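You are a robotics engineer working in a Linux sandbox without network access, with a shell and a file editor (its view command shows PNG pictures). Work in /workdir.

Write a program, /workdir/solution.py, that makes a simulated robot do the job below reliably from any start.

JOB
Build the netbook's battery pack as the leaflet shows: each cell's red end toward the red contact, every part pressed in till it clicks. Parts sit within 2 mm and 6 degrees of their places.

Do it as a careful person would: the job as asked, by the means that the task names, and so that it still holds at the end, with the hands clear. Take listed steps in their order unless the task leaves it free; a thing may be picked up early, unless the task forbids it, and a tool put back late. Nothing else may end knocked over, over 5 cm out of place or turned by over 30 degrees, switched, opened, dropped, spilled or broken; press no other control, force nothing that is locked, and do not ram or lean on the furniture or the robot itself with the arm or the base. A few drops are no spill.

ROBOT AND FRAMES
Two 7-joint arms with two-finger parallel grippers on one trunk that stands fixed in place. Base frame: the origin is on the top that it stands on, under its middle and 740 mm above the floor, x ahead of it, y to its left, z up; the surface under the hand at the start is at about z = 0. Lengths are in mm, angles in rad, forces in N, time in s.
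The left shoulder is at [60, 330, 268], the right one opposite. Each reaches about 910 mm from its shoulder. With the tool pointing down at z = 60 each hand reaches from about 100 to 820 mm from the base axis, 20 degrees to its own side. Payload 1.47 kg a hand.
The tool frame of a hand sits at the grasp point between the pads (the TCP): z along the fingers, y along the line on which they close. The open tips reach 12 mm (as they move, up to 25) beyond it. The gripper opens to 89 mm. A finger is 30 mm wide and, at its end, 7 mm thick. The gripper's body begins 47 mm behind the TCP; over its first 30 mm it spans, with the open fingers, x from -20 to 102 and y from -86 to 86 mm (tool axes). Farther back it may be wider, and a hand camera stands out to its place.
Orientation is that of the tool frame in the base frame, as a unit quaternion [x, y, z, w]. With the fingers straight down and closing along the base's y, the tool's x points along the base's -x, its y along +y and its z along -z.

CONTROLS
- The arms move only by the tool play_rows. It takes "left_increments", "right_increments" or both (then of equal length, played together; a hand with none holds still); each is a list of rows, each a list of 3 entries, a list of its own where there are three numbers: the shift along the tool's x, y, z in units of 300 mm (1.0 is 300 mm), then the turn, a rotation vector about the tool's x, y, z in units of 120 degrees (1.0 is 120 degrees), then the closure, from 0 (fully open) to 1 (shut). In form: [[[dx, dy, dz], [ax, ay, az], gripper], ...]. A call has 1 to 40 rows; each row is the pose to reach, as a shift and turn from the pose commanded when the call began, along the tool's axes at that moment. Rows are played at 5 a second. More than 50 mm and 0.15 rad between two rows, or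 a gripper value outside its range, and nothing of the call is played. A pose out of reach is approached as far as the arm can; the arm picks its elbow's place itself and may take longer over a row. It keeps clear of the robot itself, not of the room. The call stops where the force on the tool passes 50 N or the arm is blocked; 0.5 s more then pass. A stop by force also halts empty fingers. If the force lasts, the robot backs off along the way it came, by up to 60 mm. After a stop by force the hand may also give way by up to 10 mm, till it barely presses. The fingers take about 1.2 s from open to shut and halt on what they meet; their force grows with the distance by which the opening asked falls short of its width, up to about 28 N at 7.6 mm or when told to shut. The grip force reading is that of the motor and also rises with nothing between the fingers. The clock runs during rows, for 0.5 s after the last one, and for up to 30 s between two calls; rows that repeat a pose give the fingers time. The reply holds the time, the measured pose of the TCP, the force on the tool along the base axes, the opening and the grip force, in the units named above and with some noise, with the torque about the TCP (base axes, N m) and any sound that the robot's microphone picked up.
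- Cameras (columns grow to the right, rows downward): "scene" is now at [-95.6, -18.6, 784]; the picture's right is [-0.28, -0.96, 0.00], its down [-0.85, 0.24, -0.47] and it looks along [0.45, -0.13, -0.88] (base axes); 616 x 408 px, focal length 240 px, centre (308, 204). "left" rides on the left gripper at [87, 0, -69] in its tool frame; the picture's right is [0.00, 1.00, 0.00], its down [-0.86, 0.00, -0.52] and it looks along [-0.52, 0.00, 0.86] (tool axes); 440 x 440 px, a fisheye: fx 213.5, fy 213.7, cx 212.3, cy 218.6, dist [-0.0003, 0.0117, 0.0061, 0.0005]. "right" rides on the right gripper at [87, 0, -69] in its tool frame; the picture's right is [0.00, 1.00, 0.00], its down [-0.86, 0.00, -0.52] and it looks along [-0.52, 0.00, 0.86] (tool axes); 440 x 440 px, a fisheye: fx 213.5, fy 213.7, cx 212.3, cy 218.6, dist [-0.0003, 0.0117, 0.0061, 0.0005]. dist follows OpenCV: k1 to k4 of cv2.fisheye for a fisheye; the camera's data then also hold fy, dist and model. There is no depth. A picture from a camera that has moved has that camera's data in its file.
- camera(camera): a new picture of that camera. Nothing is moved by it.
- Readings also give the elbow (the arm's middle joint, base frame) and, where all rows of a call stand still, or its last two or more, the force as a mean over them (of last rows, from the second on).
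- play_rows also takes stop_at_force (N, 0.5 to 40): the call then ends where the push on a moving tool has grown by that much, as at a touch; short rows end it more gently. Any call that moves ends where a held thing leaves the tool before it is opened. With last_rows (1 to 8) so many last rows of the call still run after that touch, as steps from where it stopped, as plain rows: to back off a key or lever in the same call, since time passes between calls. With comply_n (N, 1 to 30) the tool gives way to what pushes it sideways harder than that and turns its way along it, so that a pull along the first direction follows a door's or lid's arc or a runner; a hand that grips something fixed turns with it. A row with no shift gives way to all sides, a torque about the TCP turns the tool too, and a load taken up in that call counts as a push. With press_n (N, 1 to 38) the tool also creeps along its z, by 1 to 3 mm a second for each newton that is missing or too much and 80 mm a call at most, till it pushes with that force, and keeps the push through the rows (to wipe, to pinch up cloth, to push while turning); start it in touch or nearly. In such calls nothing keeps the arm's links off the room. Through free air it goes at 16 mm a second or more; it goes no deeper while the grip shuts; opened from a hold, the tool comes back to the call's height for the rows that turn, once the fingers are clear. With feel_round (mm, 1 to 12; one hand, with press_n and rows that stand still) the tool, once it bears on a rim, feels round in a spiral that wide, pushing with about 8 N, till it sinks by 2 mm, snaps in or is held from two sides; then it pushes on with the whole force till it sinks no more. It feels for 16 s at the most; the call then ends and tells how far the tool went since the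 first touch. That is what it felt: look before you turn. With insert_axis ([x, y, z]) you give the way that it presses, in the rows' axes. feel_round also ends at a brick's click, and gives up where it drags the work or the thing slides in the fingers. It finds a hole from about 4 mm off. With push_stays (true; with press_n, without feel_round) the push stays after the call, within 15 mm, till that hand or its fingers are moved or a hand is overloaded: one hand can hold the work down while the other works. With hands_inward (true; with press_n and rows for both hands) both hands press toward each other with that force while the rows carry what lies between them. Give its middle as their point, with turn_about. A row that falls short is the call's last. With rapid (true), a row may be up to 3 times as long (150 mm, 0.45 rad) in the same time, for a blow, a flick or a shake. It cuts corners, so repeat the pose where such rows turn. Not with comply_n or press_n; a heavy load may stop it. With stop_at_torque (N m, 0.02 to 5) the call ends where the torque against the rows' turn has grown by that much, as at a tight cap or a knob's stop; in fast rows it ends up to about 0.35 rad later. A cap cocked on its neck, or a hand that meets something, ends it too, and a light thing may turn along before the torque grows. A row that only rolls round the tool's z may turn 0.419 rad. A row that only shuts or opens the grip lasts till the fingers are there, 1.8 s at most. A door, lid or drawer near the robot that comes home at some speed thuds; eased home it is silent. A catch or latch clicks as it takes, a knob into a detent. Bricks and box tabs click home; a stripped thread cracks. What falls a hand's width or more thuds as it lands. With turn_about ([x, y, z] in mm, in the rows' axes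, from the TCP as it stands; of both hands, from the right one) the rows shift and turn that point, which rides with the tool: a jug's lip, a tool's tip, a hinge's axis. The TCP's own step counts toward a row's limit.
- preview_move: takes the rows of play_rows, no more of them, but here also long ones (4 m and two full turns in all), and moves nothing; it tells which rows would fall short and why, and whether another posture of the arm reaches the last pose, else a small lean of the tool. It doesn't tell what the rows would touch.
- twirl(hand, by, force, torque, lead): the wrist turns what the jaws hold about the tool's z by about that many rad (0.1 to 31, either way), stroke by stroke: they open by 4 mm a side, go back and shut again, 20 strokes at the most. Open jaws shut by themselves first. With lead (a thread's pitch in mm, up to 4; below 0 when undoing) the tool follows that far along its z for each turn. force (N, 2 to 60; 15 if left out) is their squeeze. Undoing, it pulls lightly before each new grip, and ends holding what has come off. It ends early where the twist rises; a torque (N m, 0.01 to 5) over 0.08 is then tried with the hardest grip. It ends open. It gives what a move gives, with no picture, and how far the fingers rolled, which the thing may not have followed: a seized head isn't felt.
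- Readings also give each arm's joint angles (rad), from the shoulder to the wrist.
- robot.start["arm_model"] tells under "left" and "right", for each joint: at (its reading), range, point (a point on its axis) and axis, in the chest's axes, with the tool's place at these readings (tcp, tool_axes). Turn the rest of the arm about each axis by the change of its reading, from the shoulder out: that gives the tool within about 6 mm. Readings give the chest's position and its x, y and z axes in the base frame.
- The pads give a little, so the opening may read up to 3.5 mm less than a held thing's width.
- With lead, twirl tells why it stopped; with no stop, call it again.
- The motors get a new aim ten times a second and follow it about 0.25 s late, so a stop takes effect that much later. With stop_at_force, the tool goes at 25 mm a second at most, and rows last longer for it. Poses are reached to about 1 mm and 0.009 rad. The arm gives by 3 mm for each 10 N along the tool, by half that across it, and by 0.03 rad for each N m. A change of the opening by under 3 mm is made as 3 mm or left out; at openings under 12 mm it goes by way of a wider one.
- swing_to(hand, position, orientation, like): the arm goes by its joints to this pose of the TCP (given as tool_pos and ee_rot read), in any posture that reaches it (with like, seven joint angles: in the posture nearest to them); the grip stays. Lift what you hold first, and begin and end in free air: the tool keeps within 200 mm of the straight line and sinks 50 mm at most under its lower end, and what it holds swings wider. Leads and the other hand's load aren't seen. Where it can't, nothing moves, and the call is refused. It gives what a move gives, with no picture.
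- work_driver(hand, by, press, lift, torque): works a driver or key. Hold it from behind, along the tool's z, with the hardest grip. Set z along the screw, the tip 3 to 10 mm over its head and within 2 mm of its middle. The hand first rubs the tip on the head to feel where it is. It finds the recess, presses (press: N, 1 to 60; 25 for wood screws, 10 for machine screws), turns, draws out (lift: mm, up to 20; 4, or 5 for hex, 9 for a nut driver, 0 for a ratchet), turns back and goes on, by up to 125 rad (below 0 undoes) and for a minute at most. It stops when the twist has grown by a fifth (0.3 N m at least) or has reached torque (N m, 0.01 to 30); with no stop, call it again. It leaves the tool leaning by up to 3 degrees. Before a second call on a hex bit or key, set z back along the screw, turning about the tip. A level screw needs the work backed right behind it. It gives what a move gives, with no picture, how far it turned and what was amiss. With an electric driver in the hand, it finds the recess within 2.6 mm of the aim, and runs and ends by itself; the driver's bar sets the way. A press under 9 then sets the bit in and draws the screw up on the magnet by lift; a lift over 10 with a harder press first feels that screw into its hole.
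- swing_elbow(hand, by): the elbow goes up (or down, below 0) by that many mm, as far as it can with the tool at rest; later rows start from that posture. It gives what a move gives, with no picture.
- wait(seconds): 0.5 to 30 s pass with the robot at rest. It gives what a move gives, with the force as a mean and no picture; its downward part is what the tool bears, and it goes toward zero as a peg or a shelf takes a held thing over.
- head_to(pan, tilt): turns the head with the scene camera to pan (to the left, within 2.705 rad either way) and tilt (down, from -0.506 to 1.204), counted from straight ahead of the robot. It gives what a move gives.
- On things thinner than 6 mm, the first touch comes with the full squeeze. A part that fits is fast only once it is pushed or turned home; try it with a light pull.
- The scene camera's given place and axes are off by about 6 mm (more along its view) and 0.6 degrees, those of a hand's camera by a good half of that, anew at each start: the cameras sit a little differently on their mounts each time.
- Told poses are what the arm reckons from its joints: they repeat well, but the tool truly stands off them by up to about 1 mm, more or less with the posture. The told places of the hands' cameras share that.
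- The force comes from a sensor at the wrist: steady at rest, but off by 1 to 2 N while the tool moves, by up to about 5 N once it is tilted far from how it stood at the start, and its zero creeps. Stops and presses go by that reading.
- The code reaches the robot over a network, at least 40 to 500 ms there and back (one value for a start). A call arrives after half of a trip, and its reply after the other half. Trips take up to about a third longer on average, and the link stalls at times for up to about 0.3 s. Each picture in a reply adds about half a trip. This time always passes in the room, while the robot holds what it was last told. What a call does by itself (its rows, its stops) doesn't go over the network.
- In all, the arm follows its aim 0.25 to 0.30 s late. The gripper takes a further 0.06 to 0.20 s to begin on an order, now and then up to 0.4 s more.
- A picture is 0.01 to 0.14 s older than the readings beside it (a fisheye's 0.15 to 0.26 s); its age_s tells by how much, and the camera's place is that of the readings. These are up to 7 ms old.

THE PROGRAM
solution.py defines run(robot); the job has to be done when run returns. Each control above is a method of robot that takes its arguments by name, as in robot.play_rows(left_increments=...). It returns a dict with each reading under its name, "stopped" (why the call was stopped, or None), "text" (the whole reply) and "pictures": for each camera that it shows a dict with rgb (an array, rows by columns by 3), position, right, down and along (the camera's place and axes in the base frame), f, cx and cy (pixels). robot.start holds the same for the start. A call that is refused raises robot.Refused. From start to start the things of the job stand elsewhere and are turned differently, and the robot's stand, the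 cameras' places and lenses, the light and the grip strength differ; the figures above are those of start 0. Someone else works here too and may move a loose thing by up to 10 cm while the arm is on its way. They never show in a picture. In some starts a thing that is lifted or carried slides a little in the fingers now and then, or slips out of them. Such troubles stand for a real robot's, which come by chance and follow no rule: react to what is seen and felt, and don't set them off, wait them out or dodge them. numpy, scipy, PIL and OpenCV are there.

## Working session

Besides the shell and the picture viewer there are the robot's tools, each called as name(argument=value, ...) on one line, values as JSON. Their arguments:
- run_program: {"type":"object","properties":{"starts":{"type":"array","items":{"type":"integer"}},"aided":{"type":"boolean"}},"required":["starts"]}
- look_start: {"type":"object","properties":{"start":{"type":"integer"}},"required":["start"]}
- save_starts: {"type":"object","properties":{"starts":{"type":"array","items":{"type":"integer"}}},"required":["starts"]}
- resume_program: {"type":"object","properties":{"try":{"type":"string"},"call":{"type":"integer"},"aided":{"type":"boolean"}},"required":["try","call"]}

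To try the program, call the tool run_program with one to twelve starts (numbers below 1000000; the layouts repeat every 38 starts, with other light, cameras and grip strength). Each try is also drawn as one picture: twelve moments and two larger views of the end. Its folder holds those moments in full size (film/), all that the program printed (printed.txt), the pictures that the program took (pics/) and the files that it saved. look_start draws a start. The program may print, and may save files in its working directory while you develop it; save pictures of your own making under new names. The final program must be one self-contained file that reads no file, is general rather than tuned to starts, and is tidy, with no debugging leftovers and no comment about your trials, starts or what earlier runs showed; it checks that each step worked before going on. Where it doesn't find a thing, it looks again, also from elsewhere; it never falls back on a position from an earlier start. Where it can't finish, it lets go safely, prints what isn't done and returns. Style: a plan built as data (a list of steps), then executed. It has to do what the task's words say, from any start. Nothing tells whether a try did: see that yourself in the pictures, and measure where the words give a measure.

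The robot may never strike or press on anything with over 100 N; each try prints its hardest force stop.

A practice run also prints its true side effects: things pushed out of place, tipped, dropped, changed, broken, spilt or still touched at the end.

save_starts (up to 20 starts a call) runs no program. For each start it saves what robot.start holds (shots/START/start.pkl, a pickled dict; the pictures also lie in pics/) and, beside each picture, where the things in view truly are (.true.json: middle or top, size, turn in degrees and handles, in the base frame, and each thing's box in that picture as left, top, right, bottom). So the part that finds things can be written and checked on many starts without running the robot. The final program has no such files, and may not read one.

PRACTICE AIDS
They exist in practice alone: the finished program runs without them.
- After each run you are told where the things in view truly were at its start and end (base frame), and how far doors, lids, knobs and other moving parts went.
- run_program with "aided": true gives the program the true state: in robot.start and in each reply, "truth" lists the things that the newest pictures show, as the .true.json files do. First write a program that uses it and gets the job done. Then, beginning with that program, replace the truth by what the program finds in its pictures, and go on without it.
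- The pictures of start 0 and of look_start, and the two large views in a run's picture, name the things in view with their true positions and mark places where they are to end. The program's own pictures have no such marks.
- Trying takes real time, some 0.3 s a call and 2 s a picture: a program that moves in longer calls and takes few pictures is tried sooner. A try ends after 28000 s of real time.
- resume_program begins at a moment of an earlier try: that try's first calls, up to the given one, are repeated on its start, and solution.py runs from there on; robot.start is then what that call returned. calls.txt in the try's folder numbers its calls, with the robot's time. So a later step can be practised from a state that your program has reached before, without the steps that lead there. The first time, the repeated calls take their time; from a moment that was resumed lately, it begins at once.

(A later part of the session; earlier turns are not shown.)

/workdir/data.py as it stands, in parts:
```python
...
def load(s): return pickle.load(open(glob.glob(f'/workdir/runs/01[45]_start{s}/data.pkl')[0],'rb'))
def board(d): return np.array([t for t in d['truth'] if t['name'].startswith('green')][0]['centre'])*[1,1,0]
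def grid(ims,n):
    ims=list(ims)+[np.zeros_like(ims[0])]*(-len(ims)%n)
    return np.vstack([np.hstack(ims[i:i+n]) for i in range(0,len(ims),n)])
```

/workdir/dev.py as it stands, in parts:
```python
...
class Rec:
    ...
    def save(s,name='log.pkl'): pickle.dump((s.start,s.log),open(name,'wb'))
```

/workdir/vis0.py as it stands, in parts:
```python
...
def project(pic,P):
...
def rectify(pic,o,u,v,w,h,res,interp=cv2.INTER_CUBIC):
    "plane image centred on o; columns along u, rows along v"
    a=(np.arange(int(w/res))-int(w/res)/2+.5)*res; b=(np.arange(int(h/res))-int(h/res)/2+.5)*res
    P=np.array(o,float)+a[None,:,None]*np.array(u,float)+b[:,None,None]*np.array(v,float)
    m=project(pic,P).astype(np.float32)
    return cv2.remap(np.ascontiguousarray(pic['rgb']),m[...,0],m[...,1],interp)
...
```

```bash
cd /workdir && cat src/40_arm.py src/50_rig.py
```

```text
# -------------------------------------------------------------------------------------- arms

OPEN = 89.
PAD = 30.
CAMERA = frame(Y, (-0.52, 0, 0.86), (87, 0, -69))
LINKS = np.array([box(-60, 60, -65, 100, -190, 50), box(-48, 48, -50, 115, -48, 200),  # from the shoulder,
                  box(-45, 97, -72, 45, 190, 338), box(-65, 97, -102, 42, 248, 470),    # the arm stretched up
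                  box(-65, 15, -88, 42, 460, 678), box(-140, 15, -50, 50, 585, 735)])


def tip(width):
    """How far the finger tips reach beyond the TCP at this opening."""
    return np.sqrt(55 ** 2 - (width / 2 - 9) ** 2) - 29.6


def gripper(width):
    """The gripper as boxes in the tool frame; the first four are the fingers."""
    y, z = width / 2, tip(width)
    side = [(7, 0, 6), (12.5, 6, 48), (32, 38, 62), (54, 54, 92)]
    fingers = [box(-PAD / 2, PAD / 2, s * y, s * (y + out), z - a, z - b) for out, a, b in side for s in (1, -1)]
    return np.array(fingers + [box(-38, 38, -52, 52, -150, -45), box(-58, -33, -20, 20, -123, -85),
                               box(30, 110, -22, 22, -105, -60)])


class Arm:
    """One arm: its kinematics, its readings and its elementary moves."""

    def __init__(self, side, start, call):
        self.side, self.call, model = side, call, start['arm_model'][side]
        chest = frame(start['chest axes'][0], start['chest axes'][2], start['chest position'])
        self.limits, self.reference = np.array(model['range']), np.array(model['at'])
        self.pivots, self.axes = carry(chest, np.array(model['point'])), unit(model['axis'] @ chest[:3, :3].T)
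        self.twists = np.zeros((7, 4, 4))
        self.twists[:, :3, :3] = np.cross(np.eye(3), self.axes[:, None])
        self.twists[:, :3, 3] = np.cross(self.pivots, self.axes)
        self.tool = chest @ frame(model['tool_axes'][0], model['tool_axes'][2], model['tcp'])
        self.shoulder = self.pivots[1]
        self.sense = np.sign(self.axes[0, 2])     # the left arm is the mirror image of the right one
        self.links = inv(self.chain(np.zeros(7))[:6]) @ pose(self.shoulder) @ np.diag([1, self.sense, 1, 1]) @ LINKS
        self.load = self.held = None    # the thing in the fingers, and its pose in the tool frame
        self.mount = np.eye(4)          # where the camera is, seen from where it is told to be
        self.balance = np.ones(3)
        self.read(start)
        self.aim, self.asked = self.pose, self.width

    def read(self, reply):
        self.pose = pose(reply[self.side + '_tool_pos'], Rotation.from_quat(reply[self.side + '_ee_rot']).as_rotvec())
        self.joints, self.force, self.torque, self.width = (
            np.array(reply[f'{self.side}_{name}']) for name in ('joint angles', 'ft_force', 'wrist_torque', 'width'))

    def chain(self, joints):
        """How each link has moved from where it is in the arm's model."""
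        angle = (joints - self.reference)[..., None, None]
        out = np.eye(4) + np.sin(angle) * self.twists + (1 - np.cos(angle)) * (self.twists @ self.twists)
        for i in range(1, 7):
            out[..., i, :, :] = out[..., i - 1, :, :] @ out[..., i, :, :]
        return out

    def tcp(self, joints):
        return self.chain(joints)[..., 6, :, :] @ self.tool

    def body(self, joints, hand):
        """The boxes of the links, followed by the boxes `hand`, which are given in the tool frame."""
        chain = self.chain(joints)
        return np.concatenate([chain[..., :6, :, :] @ self.links, chain[..., 6:, :, :] @ self.tool @ hand], -3)

    def solve(self, targets, seeds):
        """Joint angles that reach the targets, with the third joint as in the seeds; NaN where there are none."""
        joints = np.array(np.broadcast_to(seeds, np.broadcast_shapes(targets.shape[:-2] + (7,), seeds.shape)))
        free = [0, 1, 3, 4, 5]
        for _ in range(14):
            chain = self.chain(joints)
            tcp, links = chain[..., 6, :, :] @ self.tool, chain[..., free, :, :]
            axes, pivots = ((links[..., :3, :3] @ v[free, :, None])[..., 0] for v in (self.axes, self.pivots))
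            levers = place(tcp)[..., None, :] - pivots - place(links)
            rates = np.concatenate([np.cross(axes, levers) / 300, np.cross(axes, tcp[..., None, :3, 2])], -1)
            miss = np.concatenate([place(targets - tcp) / 300, (targets - tcp)[..., :3, 2]], -1)
            step = np.linalg.solve(rates @ rates.swapaxes(-1, -2) + 1e-3 * np.eye(5), rates @ miss[..., None])[..., 0]
            joints[..., free] += step / np.maximum(1, abs(step).max(-1, keepdims=True) / 0.5)
        left = inv(self.tcp(joints)) @ targets
        joints[..., 6] += np.arctan2(left[..., 1, 0], left[..., 0, 0]) * np.sign(self.axes[6] @ self.tool[:3, 2])
        joints = (joints + np.pi) % (2 * np.pi) - np.pi
        within = (joints > self.limits[:, 0] + 0.25) & (joints < self.limits[:, 1] - 0.25)
        joints[(norm(miss, axis=-1) > 0.005) | ~within.all(-1)] = np.nan
        return joints

    def postures(self, targets, near):
        """For each target a few postures and how awkward each of them is, coming from the joints `near`."""
        wrist = place(targets) - 240 * targets[:, :3, 2] - self.shoulder
        seeds = np.array([[-third, 0.2, third, 1.7, fifth, 1.3, 0]
                          for third in (0, 0.7, -0.7) for fifth in (0, 1.4, -1.4)])
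        seeds = seeds + np.outer(self.sense * np.arctan2(wrist[:, 1], wrist[:, 0]), np.eye(7)[0])[:, None]
        joints = self.solve(targets[:, None], seeds)
        cost = (joints[..., 2] ** 2 + 0.15 * joints[..., 4] ** 2 + 3 * ramp(abs(joints[..., 5]), 0.5, 0)
                + 3 * ramp(abs(joints[..., 6]), 2.4, 3) + 3 * ramp(joints[..., 3], 2.65, 3)
                + 0.3 * abs(joints - near).max(-1))
        return joints, np.nan_to_num(cost, nan=np.inf)

    def hand(self):
        """The gripper and what it holds, as boxes in the tool frame."""
        own = gripper(self.width)
        return np.concatenate([own, [self.held @ self.load.kind.box]]) if self.load else own

    def boxes(self):
        return self.body(self.joints, self.hand())

    def swing(self, joints, target):
        reply = self.call('swing_to', hand=self.side, position=place(target).tolist(), like=joints.tolist(),
                          orientation=Rotation.from_matrix(target[:3, :3]).as_quat().tolist())
        self.aim = self.pose if reply['stopped'] else target
        if reply['stopped']:
            raise Setback(f'the {self.side} arm was stopped: {reply["stopped"]}')

    def slide(self, target, step=25., feel=None):
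        """Moves in a straight line. With `feel` (N) it ends at a touch; tells whether it got there."""
        by = offset(self.aim, target)
        count = int(np.clip(np.ceil(max(norm(by[:3]) / step, norm(by[3:]) / 0.1)), 1, 40))
        steps = [inv(self.aim) @ moved(self.aim, by * (k + 1) / count) for k in range(count)]
        rows = [[(place(s) / 300).tolist(), (turn_of(s) / radians(120)).tolist(),
                 float(np.clip(1 - self.asked / OPEN, 0, 1))] for s in steps]
        reply = self.call('play_rows', **{self.side + '_increments': rows}, **({'stop_at_force': feel} if feel else {}))
        if reply['stopped']:
            share = place(self.pose - self.aim) @ by[:3] / max(by[:3] @ by[:3], 1e-6)
            target = moved(self.aim, by * np.clip(share, 0, 1))
        self.aim = target
        return not reply['stopped']

    def grip(self, width):
        self.asked = width
        self.slide(self.aim)
# ------------------------------------------------------------------------ moving and looking

class Rig:
    """Both arms and their cameras, moved so that they keep clear of the bench and of each other."""

    def __init__(self, robot):
        self.robot, self.bench, self.clicks = robot, Bench(), 0
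        self.arms = [Arm(side, robot.start, self.call) for side in ('left', 'right')]

    def call(self, control, **arguments):
        try:
            reply = getattr(self.robot, control)(**arguments)
        except self.robot.Refused as refusal:
            raise Setback(f'{control} was refused: {refusal}') from None
        self.clicks += sum('snap' in line for line in reply['text'].splitlines() if 'heard' in line)
        if 'left_tool_pos' in reply:
            for arm in self.arms:
                arm.read(reply)
        return reply

    def other(self, arm):
        return self.arms[arm is self.arms[0]]

    def room(self, arm, joints, hand, obstacles):
        """How much room the arm has in these postures."""
        body = arm.body(joints, hand)
        return np.minimum(clearance(body[..., 1:, :, :], obstacles), clearance(body[..., 5:, :, :], body[..., :2, :, :]))

    def reachable(self, arm, targets, costs, hand, obstacles, margin, batches=4):
        """Yields (cost, index, joints) for targets at which the arm has room, the cheap ones first."""
        order = np.argsort(costs, kind='stable')
        order = order[np.isfinite(costs[order])]
        for start in range(0, len(order), 200):
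            some = order[start:start + 200]
            some = some[clearance(targets[some, None] @ hand, obstacles, margin) >= margin]
            if len(some):
                joints, awkward = arm.postures(targets[some], arm.joints)
                total = awkward + costs[some, None]
                for _ in range(40):
                    i, j = np.unravel_index(total.argmin(), total.shape)
                    if np.isinf(total[i, j]):
                        break
                    if self.room(arm, joints[i, j], hand, obstacles) >= margin:
                        yield total[i, j], some[i], joints[i, j]
                        total[i] = np.inf
                    total[i, abs(joints[i] - joints[i, j]).max(-1) < 0.05] = np.inf
                batches -= 1
                if not batches:
                    return

    def passable(self, arm, start, end, obstacles):
        """Whether one swing leads from a posture to another; it may leave and enter tight places."""
        span = abs(end - start).max()
        share = np.linspace(0, 1, 3 + int(span / 0.03))
        path = start + np.outer(share, end - start)
        line = place(arm.tcp(path))
        if (norm(line - line[0] - np.outer(share, line[-1] - line[0]), axis=1).max() > 170
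                or line[:, 2].min() < line[[0, -1], 2].min() - 40):
            return False
        room = self.room(arm, path, arm.hand(), obstacles)
        needed = np.minimum(room[0] + 20 * span * share, room[-1] + 20 * span * (1 - share)) - 1.5
        return (room >= np.minimum(needed, 12)).all()

    def route(self, arm, goal, obstacles):
        """Postures that lead to the goal with the fewest swings, or None."""
        ends = np.array([arm.joints, goal])
        stops = [s for lift in ((0, 0, 70), (-40, 0, 150), (0, 0, 280))
                 for s in arm.solve(pose(lift) @ arm.tcp(ends), ends)]
        stops.append(arm.solve(self.bench.parking(arm), np.array([0, 0.2, 0, 1.7, 0, 1.3, 0])))
        stops = [s for s in stops if not np.isnan(s).any() and self.room(arm, s, arm.hand(), obstacles) > 8]
        routes = [[arm.joints]]
        for route in routes:
            if self.passable(arm, route[-1], goal, obstacles):
                return route[1:] + [goal]
            ways = [self.passable(arm, route[-1], stop, obstacles) for stop in stops]
            routes += [route + [stop] for stop, way in zip(stops, ways) if way]
            stops = [stop for stop, way in zip(stops, ways) if not way]
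        return None

    def travel(self, arm, joints, target):
        """Swings to a posture; the other arm makes way if it has to."""
        other = self.other(arm)
        for _ in range(2):
            route = self.route(arm, joints, np.concatenate([self.bench.boxes(), other.boxes()]))
            if route or other.load:
                break
            self.park(other)
        if not route:
            raise Setback(f'the {arm.side} arm finds no way')
        for stop in route[:-1]:
            arm.swing(stop, arm.tcp(stop))
        arm.swing(joints, target)

    def go(self, arm, targets, costs, obstacles, margin=15):
        """Takes the arm to the best of the targets to which there is a way, without moving the other one."""
        obstacles = np.concatenate([obstacles, self.other(arm).boxes()])
        for _, index, joints in itertools.islice(self.reachable(arm, targets, costs, arm.hand(), obstacles, margin), 12):
            if self.route(arm, joints, obstacles):
                self.travel(arm, joints, targets[index])
                return True
        return False

    def park(self, arm):
        home = self.bench.parking(arm)
        if norm(place(arm.pose - home)) > 5:
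            turns = np.arange(-90, 91, 45)
            if not self.go(arm, home @ spin(Z, turns), abs(turns) / 200, self.bench.boxes()):
                raise Setback(f'the {arm.side} arm cannot make way')

    def shoot(self, arm):
        self.call('wait', seconds=0.5)
        picture = self.call('camera', camera=arm.side)['pictures'][arm.side]
        cover = np.concatenate([arm.pose @ gripper(arm.width)[:-1], self.other(arm).body(
            self.other(arm).joints, gripper(self.other(arm).width))])
        return Shot(picture, cover, arm.mount, arm.balance)

    def look(self, arm, points, liking, cover, distances=(135, 160, 200)):
        """Takes a picture of the points from where `liking` (a cost for each direction to the camera) is best."""
        leans = [(0, 0)] + list(itertools.product((28, 55), range(0, 360, 45)))
        turns = np.array([spin(Z, way) @ spin(Y, lean) @ spin(Z, yaw - way) @ frame(X, -Z)
                          for lean, way in leans for yaw in range(0, 360, 30)])
        rays = unit(np.array([(x, y, 1) for x in (-0.45, 0, 0.45) for y in (0, -0.3, -0.65)]))
        turn, ray, distance = (np.array(v) for v in zip(*itertools.product(turns, rays, distances)))
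        back = -((turn @ CAMERA)[:, :3, :3] @ ray[..., None])[..., 0]
        eyes = points.mean(0) + back * distance[:, None]
        targets = pose(eyes - place(turn @ CAMERA)) @ turn
        turning = np.arccos(np.clip((np.einsum('nij,ij->n', turn[:, :3, :3], arm.pose[:3, :3]) - 1) / 2, -1, 1))
        costs = liking(back) + 2 * (1 + turn[:, 2, 2]) + 3 * (1 - ray[:, 2]) + distance / 60 + 0.3 * turning
        sight = unit((points - eyes[:, None]) @ (turn @ CAMERA)[:, :3, :3])
        costs += 12 * (crosses(points, eyes[:, None], cover) | (sight[..., 2] < 0.55) | (sight[..., 1] > 0.15)).mean(-1)
        if not self.go(arm, targets, costs, self.bench.boxes()):
            raise Setback(f'the {arm.side} hand finds no place to look from')
        return self.shoot(arm)
```

```bash
cd /workdir && cat solution.py dev.py fake.py t1.py data.py summ.py vis0.py
```

```text
import sys,time,traceback; sys.path.insert(0,'/workdir')
from pack import *
from dev import *
from summ import truth
def run(robot):
    rec=Rec(robot,False); rig=Rig(rec); B=rig.bench; L,R=rig.arms; out=[]
    T=robot.start['truth']
    b=[t for t in T if t['name'].startswith('green')][0]['centre']; B.board=pose((b[0],b[1],0)); B.shell=pose((b[0]-10,b[1],0))
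    # all things, also those hidden at the start
    for s in range(38):
        U=truth(s)
        if all(any(u['name']==t['name'] and norm(np.subtract(u['centre'],t['centre']))<4 for u in U) for t in T): T=U; break
    def shot(arm,tag):
        p=rig.shoot(arm) if not hasattr(arm,'last') else arm.last
    def keep(arm,sh,tag):
        C=inv(arm.pose)@frame(sh.picture['right'],sh.picture['along'],sh.picture['position'])
        out.append(dict(tag=tag,side=arm.side,picture=sh.picture,cover=sh.cover,pose=arm.pose,joints=arm.joints,width=arm.width,truth=rec.log[-1][2].get('truth')))
    try:
        B.things=[Thing(Kind('x',(60,240,30)),pose((b[0]+100,b[1],15)))]
        for arm in (R,L): rig.park(arm)
        for arm in (R,L):
            sg=np.sign(arm.shoulder[1])
            for y in (330,110):
                P=np.array([(b[0]+u,b[1]+sg*y+v,12) for u in(-220,-20,160) for v in(-130,0,130)],float)
                keep(arm,rig.look(arm,P,lambda d:20*(1-d[:,2]),B.boxes()[:6],(270,320)),f'survey{y}')
            rig.go(arm,frame(X,-Z,(b[0]-10,b[1],130))[None],np.zeros(1),B.boxes()) or print('NO WAY')
            q=arm.joints; T0=arm.aim
            for a in (-2.1,0,2.1):
                j=q.copy(); j[6]=a; tg=T0@inv(arm.tcp(q))@arm.tcp(j)
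                rig.travel(arm,j,tg); keep(arm,rig.shoot(arm),f'cal{a}')
            rig.park(arm)
        cells=0
        for t in sorted(T,key=lambda t:-t['centre'][1]):
            if t['name'] in('battery leaflet','battery shell','green work board'): continue
            if t['name']=='lithium cell':
                cells+=1
                if cells in(2,4,5): continue
            arm=L if t['centre'][1]>b[1]-20 else R
            P=np.array([t['centre']])+[0,0,3.]; seen=[]
            for k in range(2):
                lk=lambda d:8*(d[:,2]-.85)**2*5+sum(4*ramp(d@s,np.cos(radians(50)),1) for s in seen)
                try: sh=rig.look(arm,P,lk,B.boxes()[:6])
                except Setback as e: print('SETBACK',e); continue
                seen.append(unit(sh.picture['position']-P[0])); keep(arm,sh,f"{t['name']}|{t['centre']}|{k}")
            if arm is L and t['centre'][1]<b[1]+100: rig.park(L)
    except Exception: traceback.print_exc()
    pickle.dump(dict(shots=out,truth=T,scene=robot.start['pictures']['scene']),open('data.pkl','wb'))
    print('time',rec.t)
"dev helpers: recording wrapper, truth conversion"
import pickle,time,numpy as np
np.set_printoptions(suppress=True,linewidth=200,precision=2)
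class Rec:
    def __init__(s,robot,verbose=True):
        s._r=robot; s.start=robot.start; s.Refused=robot.Refused; s.log=[]; s.v=verbose; s.t=0
    def __getattr__(s,n):
        f=getattr(s._r,n)
        def g(**k):
            try: rep=f(**k)
            except s.Refused as e:
                s.log.append((n,k,e)); print('  REFUSED',n,e); raise
            s.log.append((n,k,rep))
            ex=[l for l in rep['text'].split('\n') if not l.startswith(('left_','right_','chest','head','time_s','left joints','right joints'))]
            if s.v and n=='swing_to':
                h=k['hand']; print(f"  #{len(s.log)} swing {h} {np.array(k['position']).round()} {rep['time_s']-s.t:.1f}s dq={abs(np.array(rep[h+'_joint angles'])-k['like']).max():.2f}",np.array(k['like']))
            if rep['stopped'] or 'heard' in rep['text']: print(f'  #{len(s.log)}',n,'stopped:',rep['stopped'],[l for l in ex if 'heard' in l])
            s.t=rep.get('time_s',s.t)
            return rep
        return g
    def save(s,name='log.pkl'): pickle.dump((s.start,s.log),open(name,'wb'))
"kinematic stand-in for the robot"
import pickle,numpy as np
from pack import *
class Fake:
    class Refused(Exception): pass
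    def __init__(s,k):
        s.start=pickle.load(open(f'/workdir/shots/{k}/start.pkl','rb')); s.A={n:Arm(n,s.start,None) for n in('left','right')}; s.t=0
    def rep(s,**k):
        r=dict(stopped=None,text='',time_s=s.t,pictures={},**k)
        for n,a in s.A.items():
            r[n+'_tool_pos']=place(a.pose); r[n+'_ee_rot']=Rotation.from_matrix(a.pose[:3,:3]).as_quat(); r[n+'_joint angles']=a.joints
            r[n+'_ft_force']=r[n+'_wrist_torque']=np.zeros(3); r[n+'_width']=a.width
        return r
    def swing_to(s,hand,position,orientation,like):
        a=s.A[hand]; s.t+=1+2*abs(a.joints-like).max(); a.joints=np.array(like); a.pose=pose(position,Rotation.from_quat(orientation).as_rotvec()); return s.rep()
    def wait(s,seconds): s.t+=seconds; return s.rep()
    def play_rows(s,**k):
        for n,a in s.A.items():
            rows=k.get(n+'_increments')
            if rows:
                a.pose=a.pose@pose(np.array(rows[-1][0])*300,np.array(rows[-1][1])*radians(120)); a.width=89*(1-rows[-1][2]); j=a.solve(a.pose,a.joints)
                if np.isnan(j).any(): print('FAKE: rows out of reach')
                else: a.joints=j
                s.t+=.5+.2*len(rows)
        return s.rep()
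    def camera(s,camera):
        C=s.A[camera].pose@CAMERA; p=dict(s.start['pictures'][camera]); p.update(position=place(C),right=C[:3,0],down=C[:3,1],along=C[:3,2])
        return dict(stopped=None,text='',pictures={camera:p})
import sys,os,time
from fake import *
from summ import truth
import solution
os.chdir('/tmp')
for s in map(int,sys.argv[1:]):
    F=Fake(s); F.start['truth']=truth(s); t=time.time(); solution.run(F); print('cpu',time.time()-t)
import pickle,glob,numpy as np
from vis0 import save,rectify,project
S=[7,8,10,12,19,24,32,35,37,2,13]
def load(s): return pickle.load(open(glob.glob(f'/workdir/runs/01[45]_start{s}/data.pkl')[0],'rb'))
def board(d): return np.array([t for t in d['truth'] if t['name'].startswith('green')][0]['centre'])*[1,1,0]
def grid(ims,n):
    ims=list(ims)+[np.zeros_like(ims[0])]*(-len(ims)%n)
    return np.vstack([np.hstack(ims[i:i+n]) for i in range(0,len(ims),n)])
import json,sys,glob,numpy as np
def truth(s):
    seen=[]
    for c in ['scene','left','right']:
        for t in json.load(open(f'/workdir/shots/{s}/pics/000_{c}.true.json'))['things']:
            if not any(u['name']==t['name'] and u['centre']==t['centre'] for u in seen): seen.append(t)
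    return seen
if __name__=='__main__':
  for s in map(int,sys.argv[1:]):
    T=truth(s)
    print('---',s)
    for t in sorted(T,key=lambda t:t['name']):
        print('  ',t['name'],t['centre'],t['yaw'],t['tilt'],t['foot_top_z'], {k:v for k,v in t.items() if k not in('name','centre','yaw','tilt','foot_top_z','box','size')} or '')
import numpy as np, cv2, pickle
def project(pic,P):
    P=np.asarray(P,float); d=P-np.array(pic['position'])
    x=d@np.array(pic['right']); y=d@np.array(pic['down']); z=d@np.array(pic['along'])
    if 'dist' in pic:
        r=np.hypot(x,y); th=np.arctan2(r,z); k=pic['dist']
        td=th*(1+k[0]*th**2+k[1]*th**4+k[2]*th**6+k[3]*th**8)
        s=td/np.maximum(r,1e-9)
        return np.stack([pic['f']*x*s+pic['cx'],pic['fy']*y*s+pic['cy']],-1)
    return np.stack([pic['f']*x/z+pic['cx'],pic['f']*y/z+pic['cy']],-1)
def rectify(pic,o,u,v,w,h,res,interp=cv2.INTER_CUBIC):
    "plane image centred on o; columns along u, rows along v"
    a=(np.arange(int(w/res))-int(w/res)/2+.5)*res; b=(np.arange(int(h/res))-int(h/res)/2+.5)*res
    P=np.array(o,float)+a[None,:,None]*np.array(u,float)+b[:,None,None]*np.array(v,float)
    m=project(pic,P).astype(np.float32)
    return cv2.remap(np.ascontiguousarray(pic['rgb']),m[...,0],m[...,1],interp)
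def save(n,im): cv2.imwrite(n,np.ascontiguousarray(im[...,::-1]))
from scipy.spatial.transform import Rotation as Rot
def axes(pic):
    M=np.array([pic['right'],pic['down'],pic['along']],float).T
    u,_,v=np.linalg.svd(M); return u@v
def corrected(pic,c):
    "c: shift (camera axes), rotvec (camera axes)"
    M=axes(pic); N=M@Rot.from_rotvec(c[3:6]).as_matrix()
    q=dict(pic); q['position']=np.array(pic['position'])+M@c[:3]; q['right'],q['down'],q['along']=N.T
    if len(c)>6:
        q['f']=pic['f']*(1+c[6]); q['fy']=pic['fy']*(1+c[6])
    if len(c)>7: q['cx']=pic['cx']+c[7]; q['cy']=pic['cy']+c[8]
    return q
def rays(pic,uv):
    uv=np.asarray(uv,float)
    x=(uv[...,0]-pic['cx'])/pic['f']; y=(uv[...,1]-pic['cy'])/pic.get('fy',pic['f'])
    if 'dist' in pic:
        td=np.hypot(x,y); th=td.copy(); k=pic['dist']
        for _ in range(6): th=td/(1+k[0]*th**2+k[1]*th**4+k[2]*th**6+k[3]*th**8)
        s=np.sin(th)/np.maximum(td,1e-9); d=np.stack([x*s,y*s,np.cos(th)],-1)
    else:
        d=np.stack([x,y,np.ones_like(x)],-1); d/=np.linalg.norm(d,axis=-1,keepdims=True)
    return d@np.array([pic['right'],pic['down'],pic['along']])
```

View /workdir/start0/pics/000_scene.png

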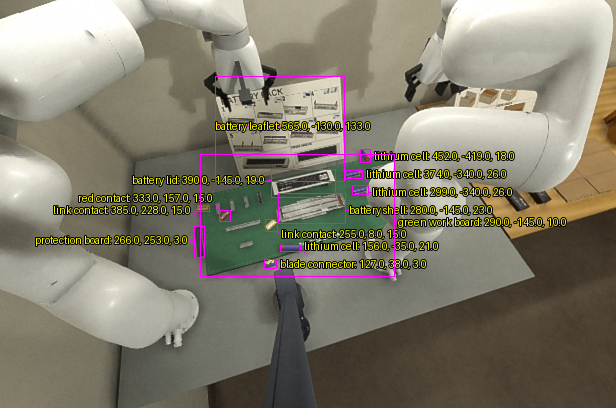

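```bash
cd /workdir && ls pics runs runs/015_start7 | head -80; python3 summ.py 0 7 10; python3 -c "
from data import *
d=load(7)
for s in d['shots']: print(s['tag'],s['side'],np.round(s['picture']['position']))
ims=[s['picture']['rgb'] for s in d['shots'][:10]]
save('/tmp/a.png',grid(ims,4))
"
```

```text
pics:
a.png
b.png
c.png

runs:
002_start1
004_start1
005_start1
006_start1
007_start2
008_start2
009_start1
010_start32
011_start32
012_start13
013_start13
014_start13
015_start10
015_start12
015_start19
015_start2
015_start24
015_start32
015_start35
015_start37
015_start7
015_start8

runs/015_start7:
calls.txt
data.pkl
film
film.png
pics
printed.txt
solution.py
--- 0
   battery leaflet [565.0, -130.0, 133.0] -90.0 0 [0.0, 265.0] 
   battery lid [390.0, -145.0, 19.0] -90.0 0 [12.0, 27.0] 
   battery shell [280.0, -145.0, 23.0] -90.0 0 [12.0, 34.0] 
   black contact [365.0, 25.0, 25.0] -90.0 0 [15.0, 34.0] 
   blade connector [127.0, 38.0, 3.0] 90.0 90 [0.0, 7.0] 
   green work board [290.0, -145.0, 10.0] -90.0 0 [0.0, 20.0] 
   link contact [255.0, 8.0, 15.0] -149.0 90 [12.0, 17.0] 
   link contact [385.0, 228.0, 15.0] 90.0 90 [12.0, 17.0] 
   lithium cell [374.0, -340.0, 26.0] -90.0 4 [16.0, 36.0] 
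   lithium cell [452.0, -419.0, 18.0] 176.0 21 [-2.0, 38.0] 
   lithium cell [299.0, -340.0, 26.0] -90.0 4 [16.0, 36.0] 
   lithium cell [250.0, -508.0, 21.0] 130.0 11 [10.0, 32.0] 
   lithium cell [156.0, -35.0, 21.0] 74.0 27 [9.0, 34.0] 
   lithium cell [169.0, -514.0, 21.0] -15.0 11 [10.0, 32.0] 
   protection board [266.0, 253.0, 3.0] 3.0 90 [0.0, 7.0] 
   red contact [333.0, 157.0, 15.0] 36.0 90 [12.0, 17.0] 
--- 7
   battery leaflet [605.0, -45.0, 133.0] -90.0 0 [0.0, 265.0] 
   battery lid [440.0, -45.0, 19.0] -90.0 0 [12.0, 27.0] 
   battery shell [330.0, -45.0, 23.0] -90.0 0 [12.0, 34.0] 
   black contact [326.0, 125.0, 15.0] 74.0 90 [12.0, 17.0] 
   blade connector [270.0, -66.0, 15.0] 170.0 90 [12.0, 19.0] 
   green work board [340.0, -45.0, 10.0] -90.0 0 [0.0, 20.0] 
   link contact [415.0, 175.0, 25.0] -90.0 0 [15.0, 34.0] 
   link contact [364.0, 251.0, 15.0] 13.0 90 [12.0, 17.0] 
   lithium cell [426.0, -240.0, 26.0] -90.0 3 [16.0, 36.0] 
   lithium cell [423.0, -389.0, 24.0] 86.0 13 [10.0, 38.0] 
   lithium cell [329.0, -206.0, 21.0] -154.0 11 [10.0, 32.0] 
   lithium cell [485.0, -334.0, 21.0] 81.0 11 [10.0, 32.0] 
   lithium cell [235.0, 26.0, 21.0] 75.0 11 [10.0, 32.0] 
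   lithium cell [215.0, -368.0, 21.0] -29.0 146 [8.0, 34.0] 
   protection board [328.0, 347.0, 13.0] 37.0 79 [0.0, 26.0] 
   red contact [481.0, 323.0, 15.0] 40.0 90 [12.0, 17.0] 
--- 10
   battery leaflet [557.0, -91.0, 133.0] -89.0 0 [0.0, 265.0] 
   battery lid [390.0, -95.0, 19.0] -90.0 0 [12.0, 27.0] 
   battery shell [280.0, -95.0, 23.0] -90.0 0 [12.0, 34.0] 
   black contact [291.0, 65.0, 15.0] -118.0 90 [12.0, 17.0] 
   blade connector [200.0, 189.0, 15.0] 86.0 90 [12.0, 19.0] 
   green work board [290.0, -95.0, 10.0] -90.0 0 [0.0, 20.0] 
   link contact [420.0, 53.0, 15.0] -61.0 90 [12.0, 17.0] 
   link contact [415.0, 301.0, 10.0] 88.0 180 [0.0, 19.0] 
   lithium cell [374.0, -290.0, 26.0] -90.0 4 [16.0, 36.0] 
   lithium cell [345.0, -405.0, 21.0] 86.0 11 [10.0, 32.0] 
   lithium cell [299.0, -290.0, 26.0] -90.0 4 [16.0, 36.0] 
   lithium cell [426.0, -356.0, 21.0] -4.0 11 [10.0, 32.0] 
   lithium cell [167.0, -327.0, 21.0] -83.0 11 [10.0, 32.0] 
   lithium cell [188.0, -205.0, 21.0] -65.0 11 [10.0, 32.0] 
   protection board [283.0, 287.0, 15.0] 111.0 94 [0.0, 30.0] 
   red contact [350.0, 247.0, 15.0] 103.0 90 [12.0, 17.0] 
survey330 right [ 314. -308.  274.]
survey110 right [313. -87. 273.]
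cal-2.1 right [245. -25. 199.]
cal0 right [390.  18. 199.]
cal2.1 right [ 353. -128.  199.]
survey330 left [314. 217. 275.]
survey110 left [314.  -3. 275.]
cal-2.1 left [244. -52. 200.]
cal0 left [ 380. -116.  201.]
cal2.1 left [366.  34. 200.]
protection board|[328.0, 347.0, 13.0]|0 left [400. 321. 128.]
protection board|[328.0, 347.0, 13.0]|1 left [329. 410. 136.]
red contact|[481.0, 323.0, 15.0]|0 left [482. 392. 135.]
red contact|[481.0, 323.0, 15.0]|1 left [535. 291. 140.]
link contact|[364.0, 251.0, 15.0]|0 left [436. 225. 130.]
link contact|[364.0, 251.0, 15.0]|1 left [365. 314. 138.]
link contact|[415.0, 175.0, 25.0]|0 left [415. 244. 145.]
link contact|[415.0, 175.0, 25.0]|1 left [487. 149. 140.]
black contact|[326.0, 125.0, 15.0]|0 left [398.  99. 131.]
black contact|[326.0, 125.0, 15.0]|1 left [326. 194. 135.]
lithium cell|[235.0, 26.0, 21.0]|0 left [270.  86. 142.]
lithium cell|[235.0, 26.0, 21.0]|1 left [268. -36. 141.]
battery lid|[440.0, -45.0, 19.0]|0 left [509. -45. 139.]
battery lid|[440.0, -45.0, 19.0]|1 left [ 414. -117.  135.]
blade connector|[270.0, -66.0, 15.0]|0 right [ 304. -125.  133.]
blade connector|[270.0, -66.0, 15.0]|1 right [303.  -4. 133.]
lithium cell|[426.0, -240.0, 26.0]|0 right [ 495. -240.  144.]
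lithium cell|[426.0, -240.0, 26.0]|1 right [ 391. -300.  144.]
lithium cell|[423.0, -389.0, 24.0]|0 right [ 388. -448.  142.]
lithium cell|[423.0, -389.0, 24.0]|1 right [ 494. -362.  138.]
```

View /tmp/a.png

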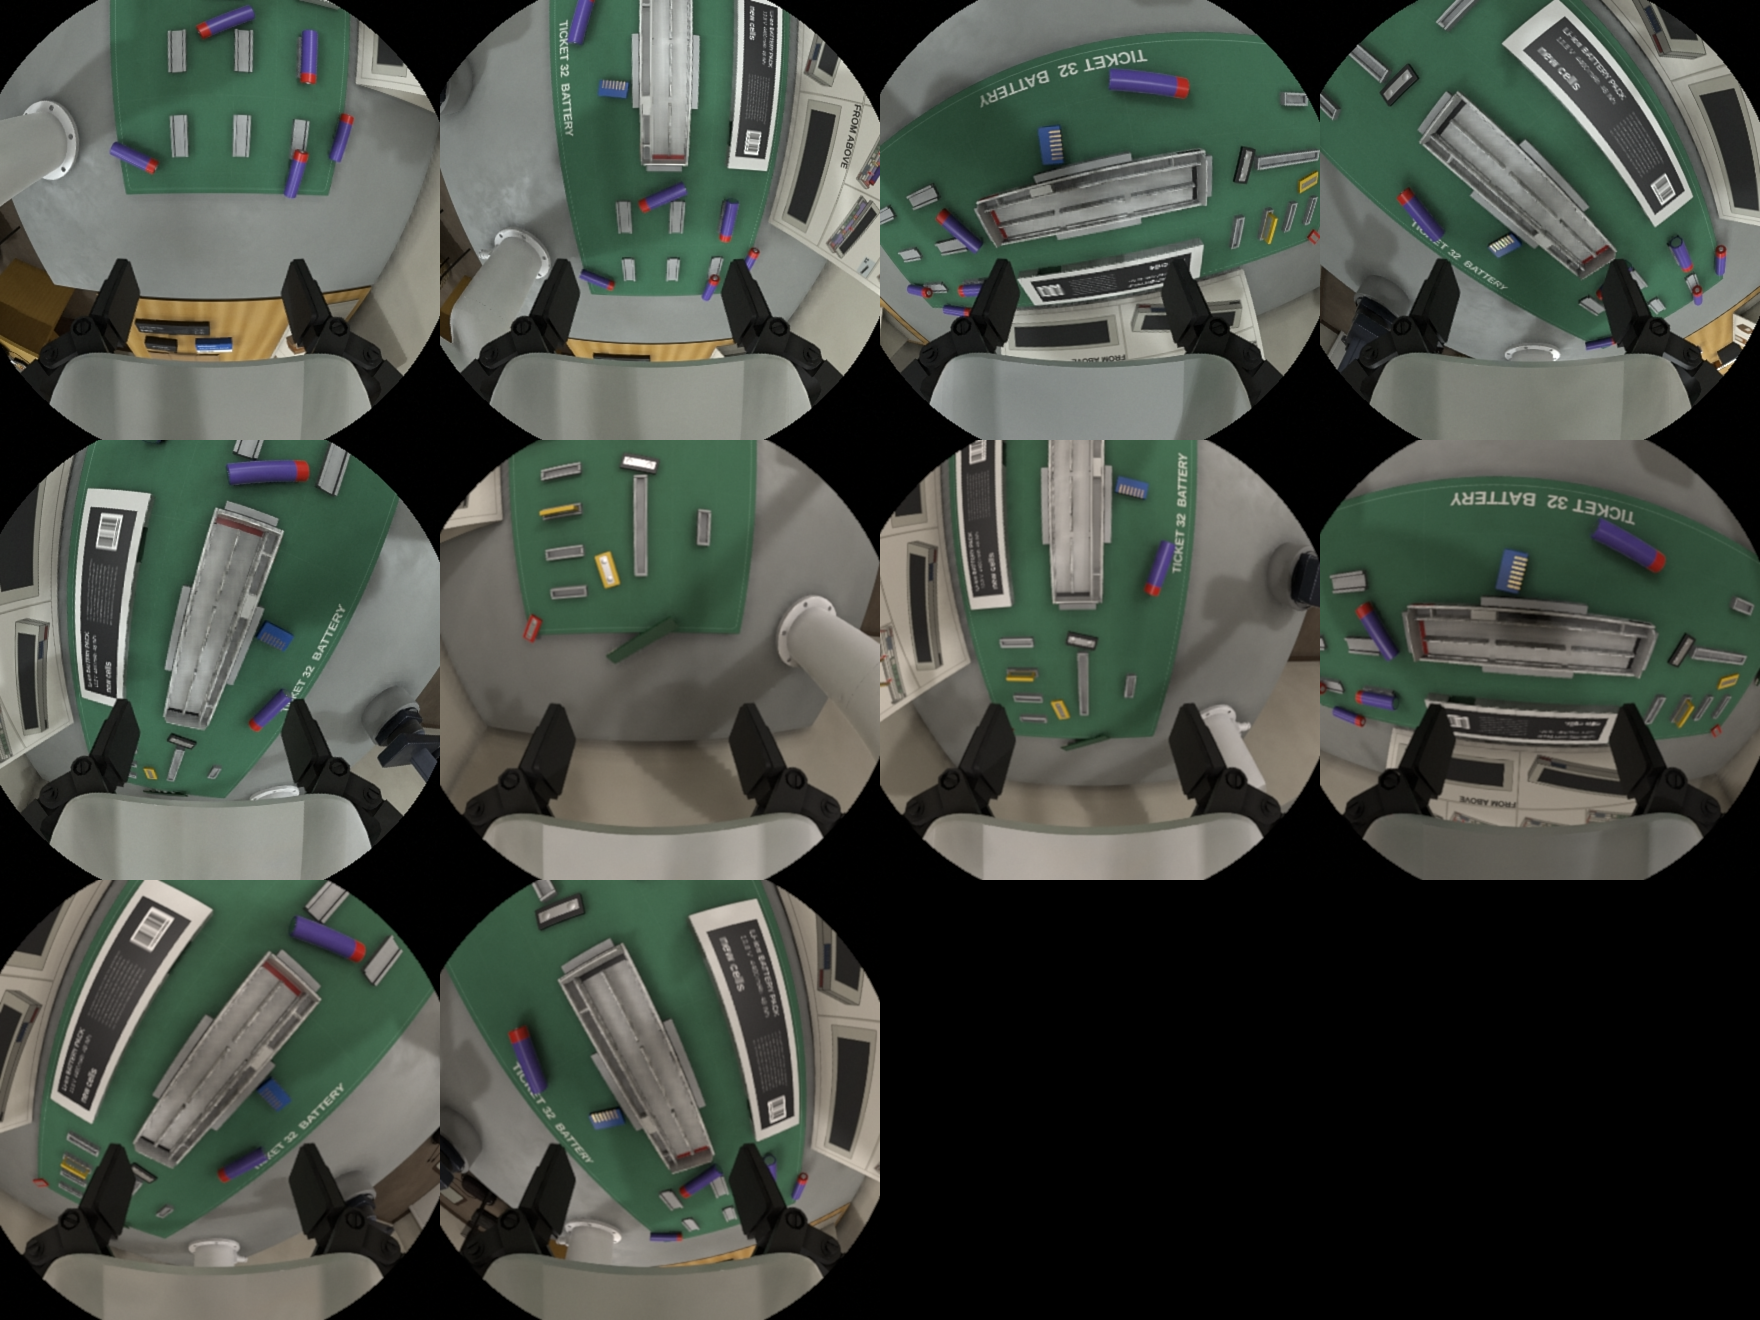

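```bash
cd /workdir && python3 -c "
from data import *
import cv2
ims=[]
for s,names in ((7,['protection','red','link','black','blade','lithium']),(13,['protection','red','link','black','blade']),(32,['protection','black','blade']),(10,['protection','link'])):
  d=load(s)
  for sh in d['shots']:
    if '|' in sh['tag'] and any(sh['tag'].startswith(n) for n in names):
        c=np.array(eval(sh['tag'].split('|')[1])); uv=project(sh['picture'],c); r=100 if 'prot' in sh['tag'] else 55
        M=np.array([[110/r,0,110-uv[0]*110/r],[0,110/r,110-uv[1]*110/r]])
        ims.append(cv2.warpAffine(np.ascontiguousarray(sh['picture']['rgb']),M,(220,220),flags=cv2.INTER_CUBIC))
print(len(ims))
save('/tmp/a.png',grid(ims[:48],8))
"
```

```text
42
```

View /tmp/a.png

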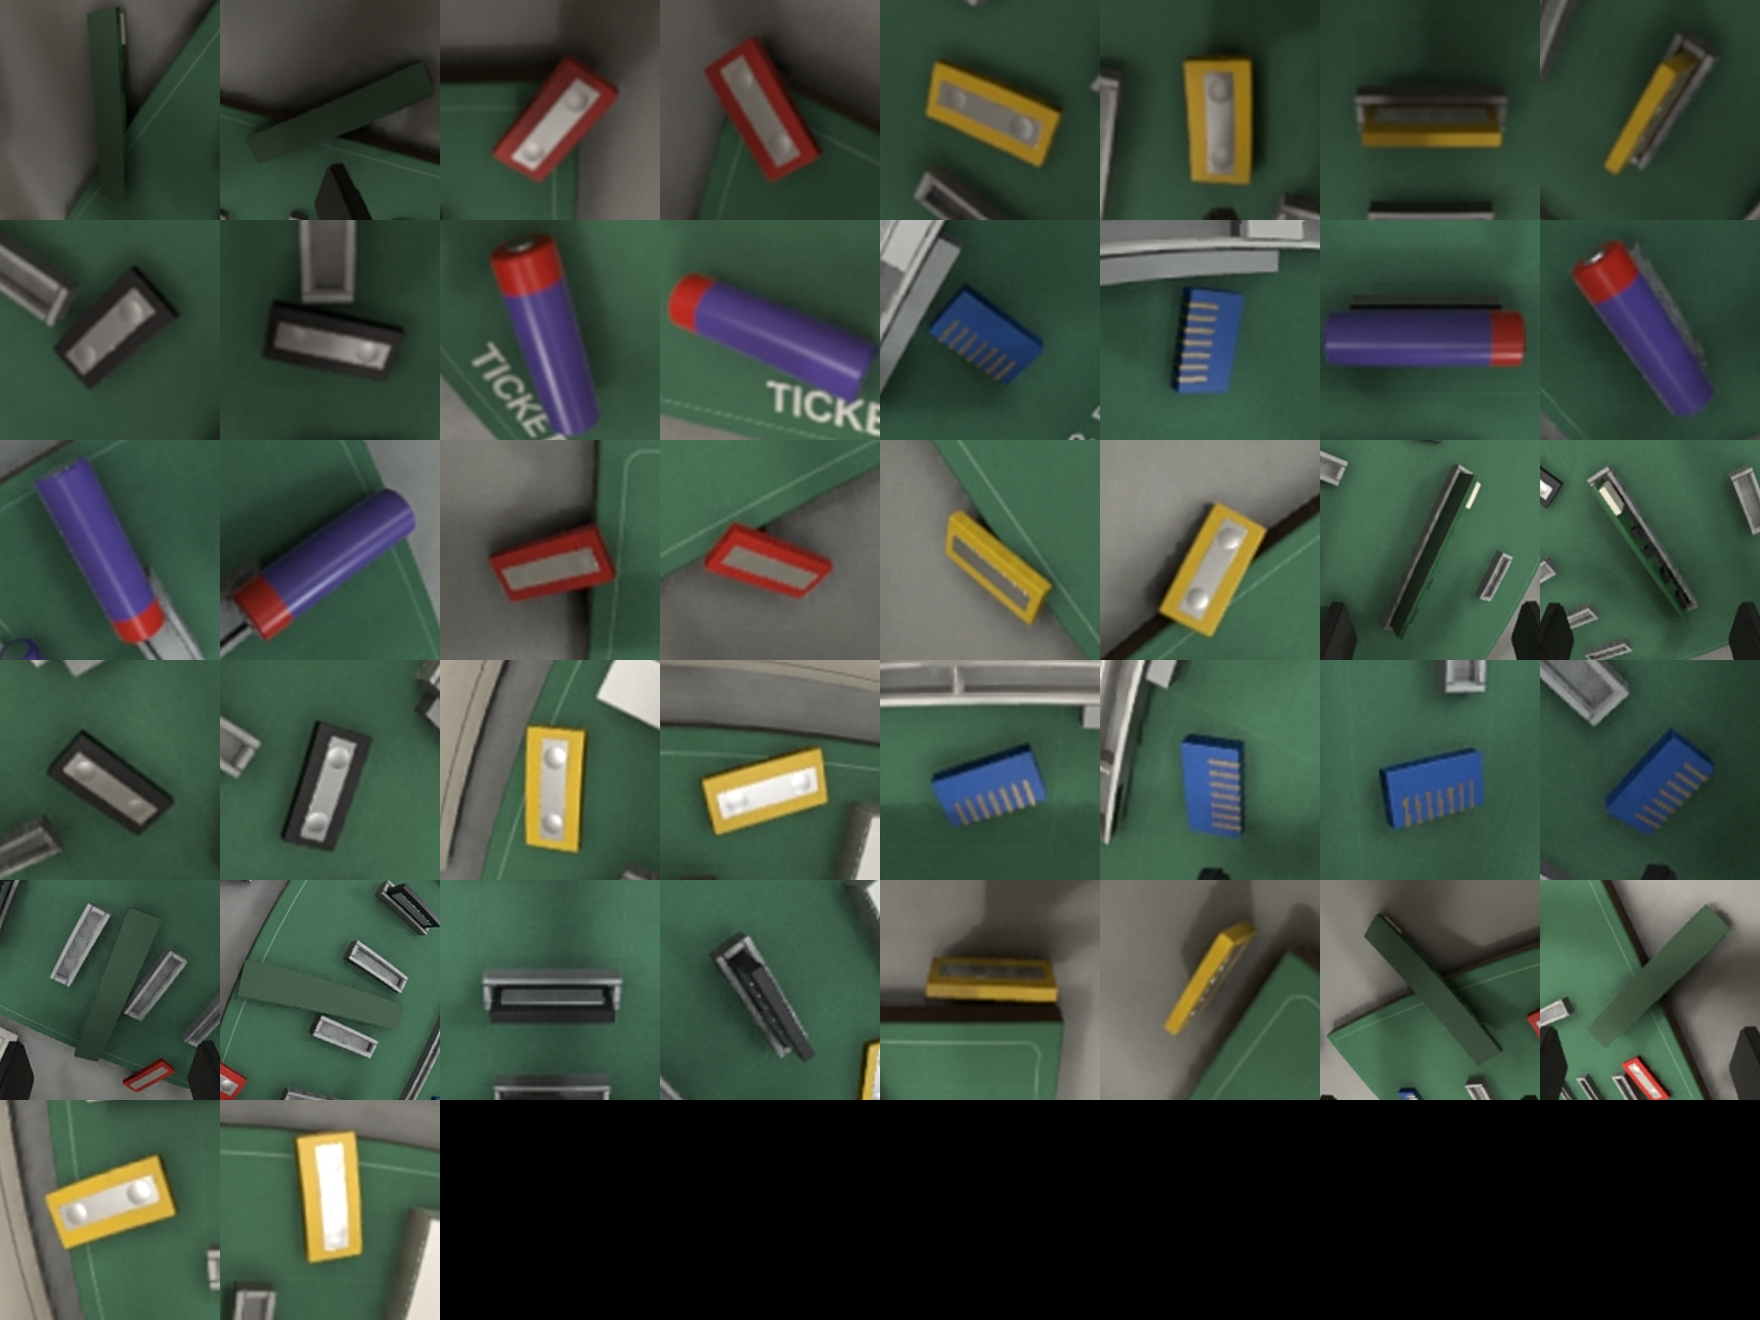

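```bash
cd /workdir && python3 -c "
from data import *
import cv2
ims=[]
for s in (13,32):
  d=load(s); b=board(d)
  for sh in d['shots']:
    if sh['tag'].startswith('cal') and sh['side']==('left' if s==13 else 'right'):
        ims.append(rectify(sh['picture'],b+[-10,0,23],(0,-1,0),(-1,0,0),270,90,.16))
save('/tmp/a.png',grid(ims[:3],1)); save('/tmp/b.png',grid(ims[3:],1))
"; ls runs/008_start2 runs/005_start1 | head -80
```

```text
runs/005_start1:
calls.txt
film
film.png
p0.pkl
p1.pkl
p10.pkl
p11.pkl
p12.pkl
p13.pkl
p14.pkl
p15.pkl
p16.pkl
p17.pkl
p18.pkl
p19.pkl
p2.pkl
p3.pkl
p4.pkl
p5.pkl
p6.pkl
p7.pkl
p8.pkl
p9.pkl
pics
printed.txt
solution.py

runs/008_start2:
calib.pkl
calls.txt
film
film.png
left0.pkl
left1.pkl
left10.pkl
left11.pkl
left12.pkl
left13.pkl
left14.pkl
left15.pkl
left16.pkl
left17.pkl
left18.pkl
left19.pkl
left2.pkl
left20.pkl
left3.pkl
left4.pkl
left5.pkl
left6.pkl
left7.pkl
left8.pkl
left9.pkl
par.pkl
pics
printed.txt
right0.pkl
right1.pkl
right10.pkl
right11.pkl
right12.pkl
right13.pkl
right14.pkl
right15.pkl
right16.pkl
right17.pkl
right18.pkl
right19.pkl
right2.pkl
right20.pkl
right3.pkl
right4.pkl
right5.pkl
right6.pkl
right7.pkl
right8.pkl
right9.pkl
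solution.py
```

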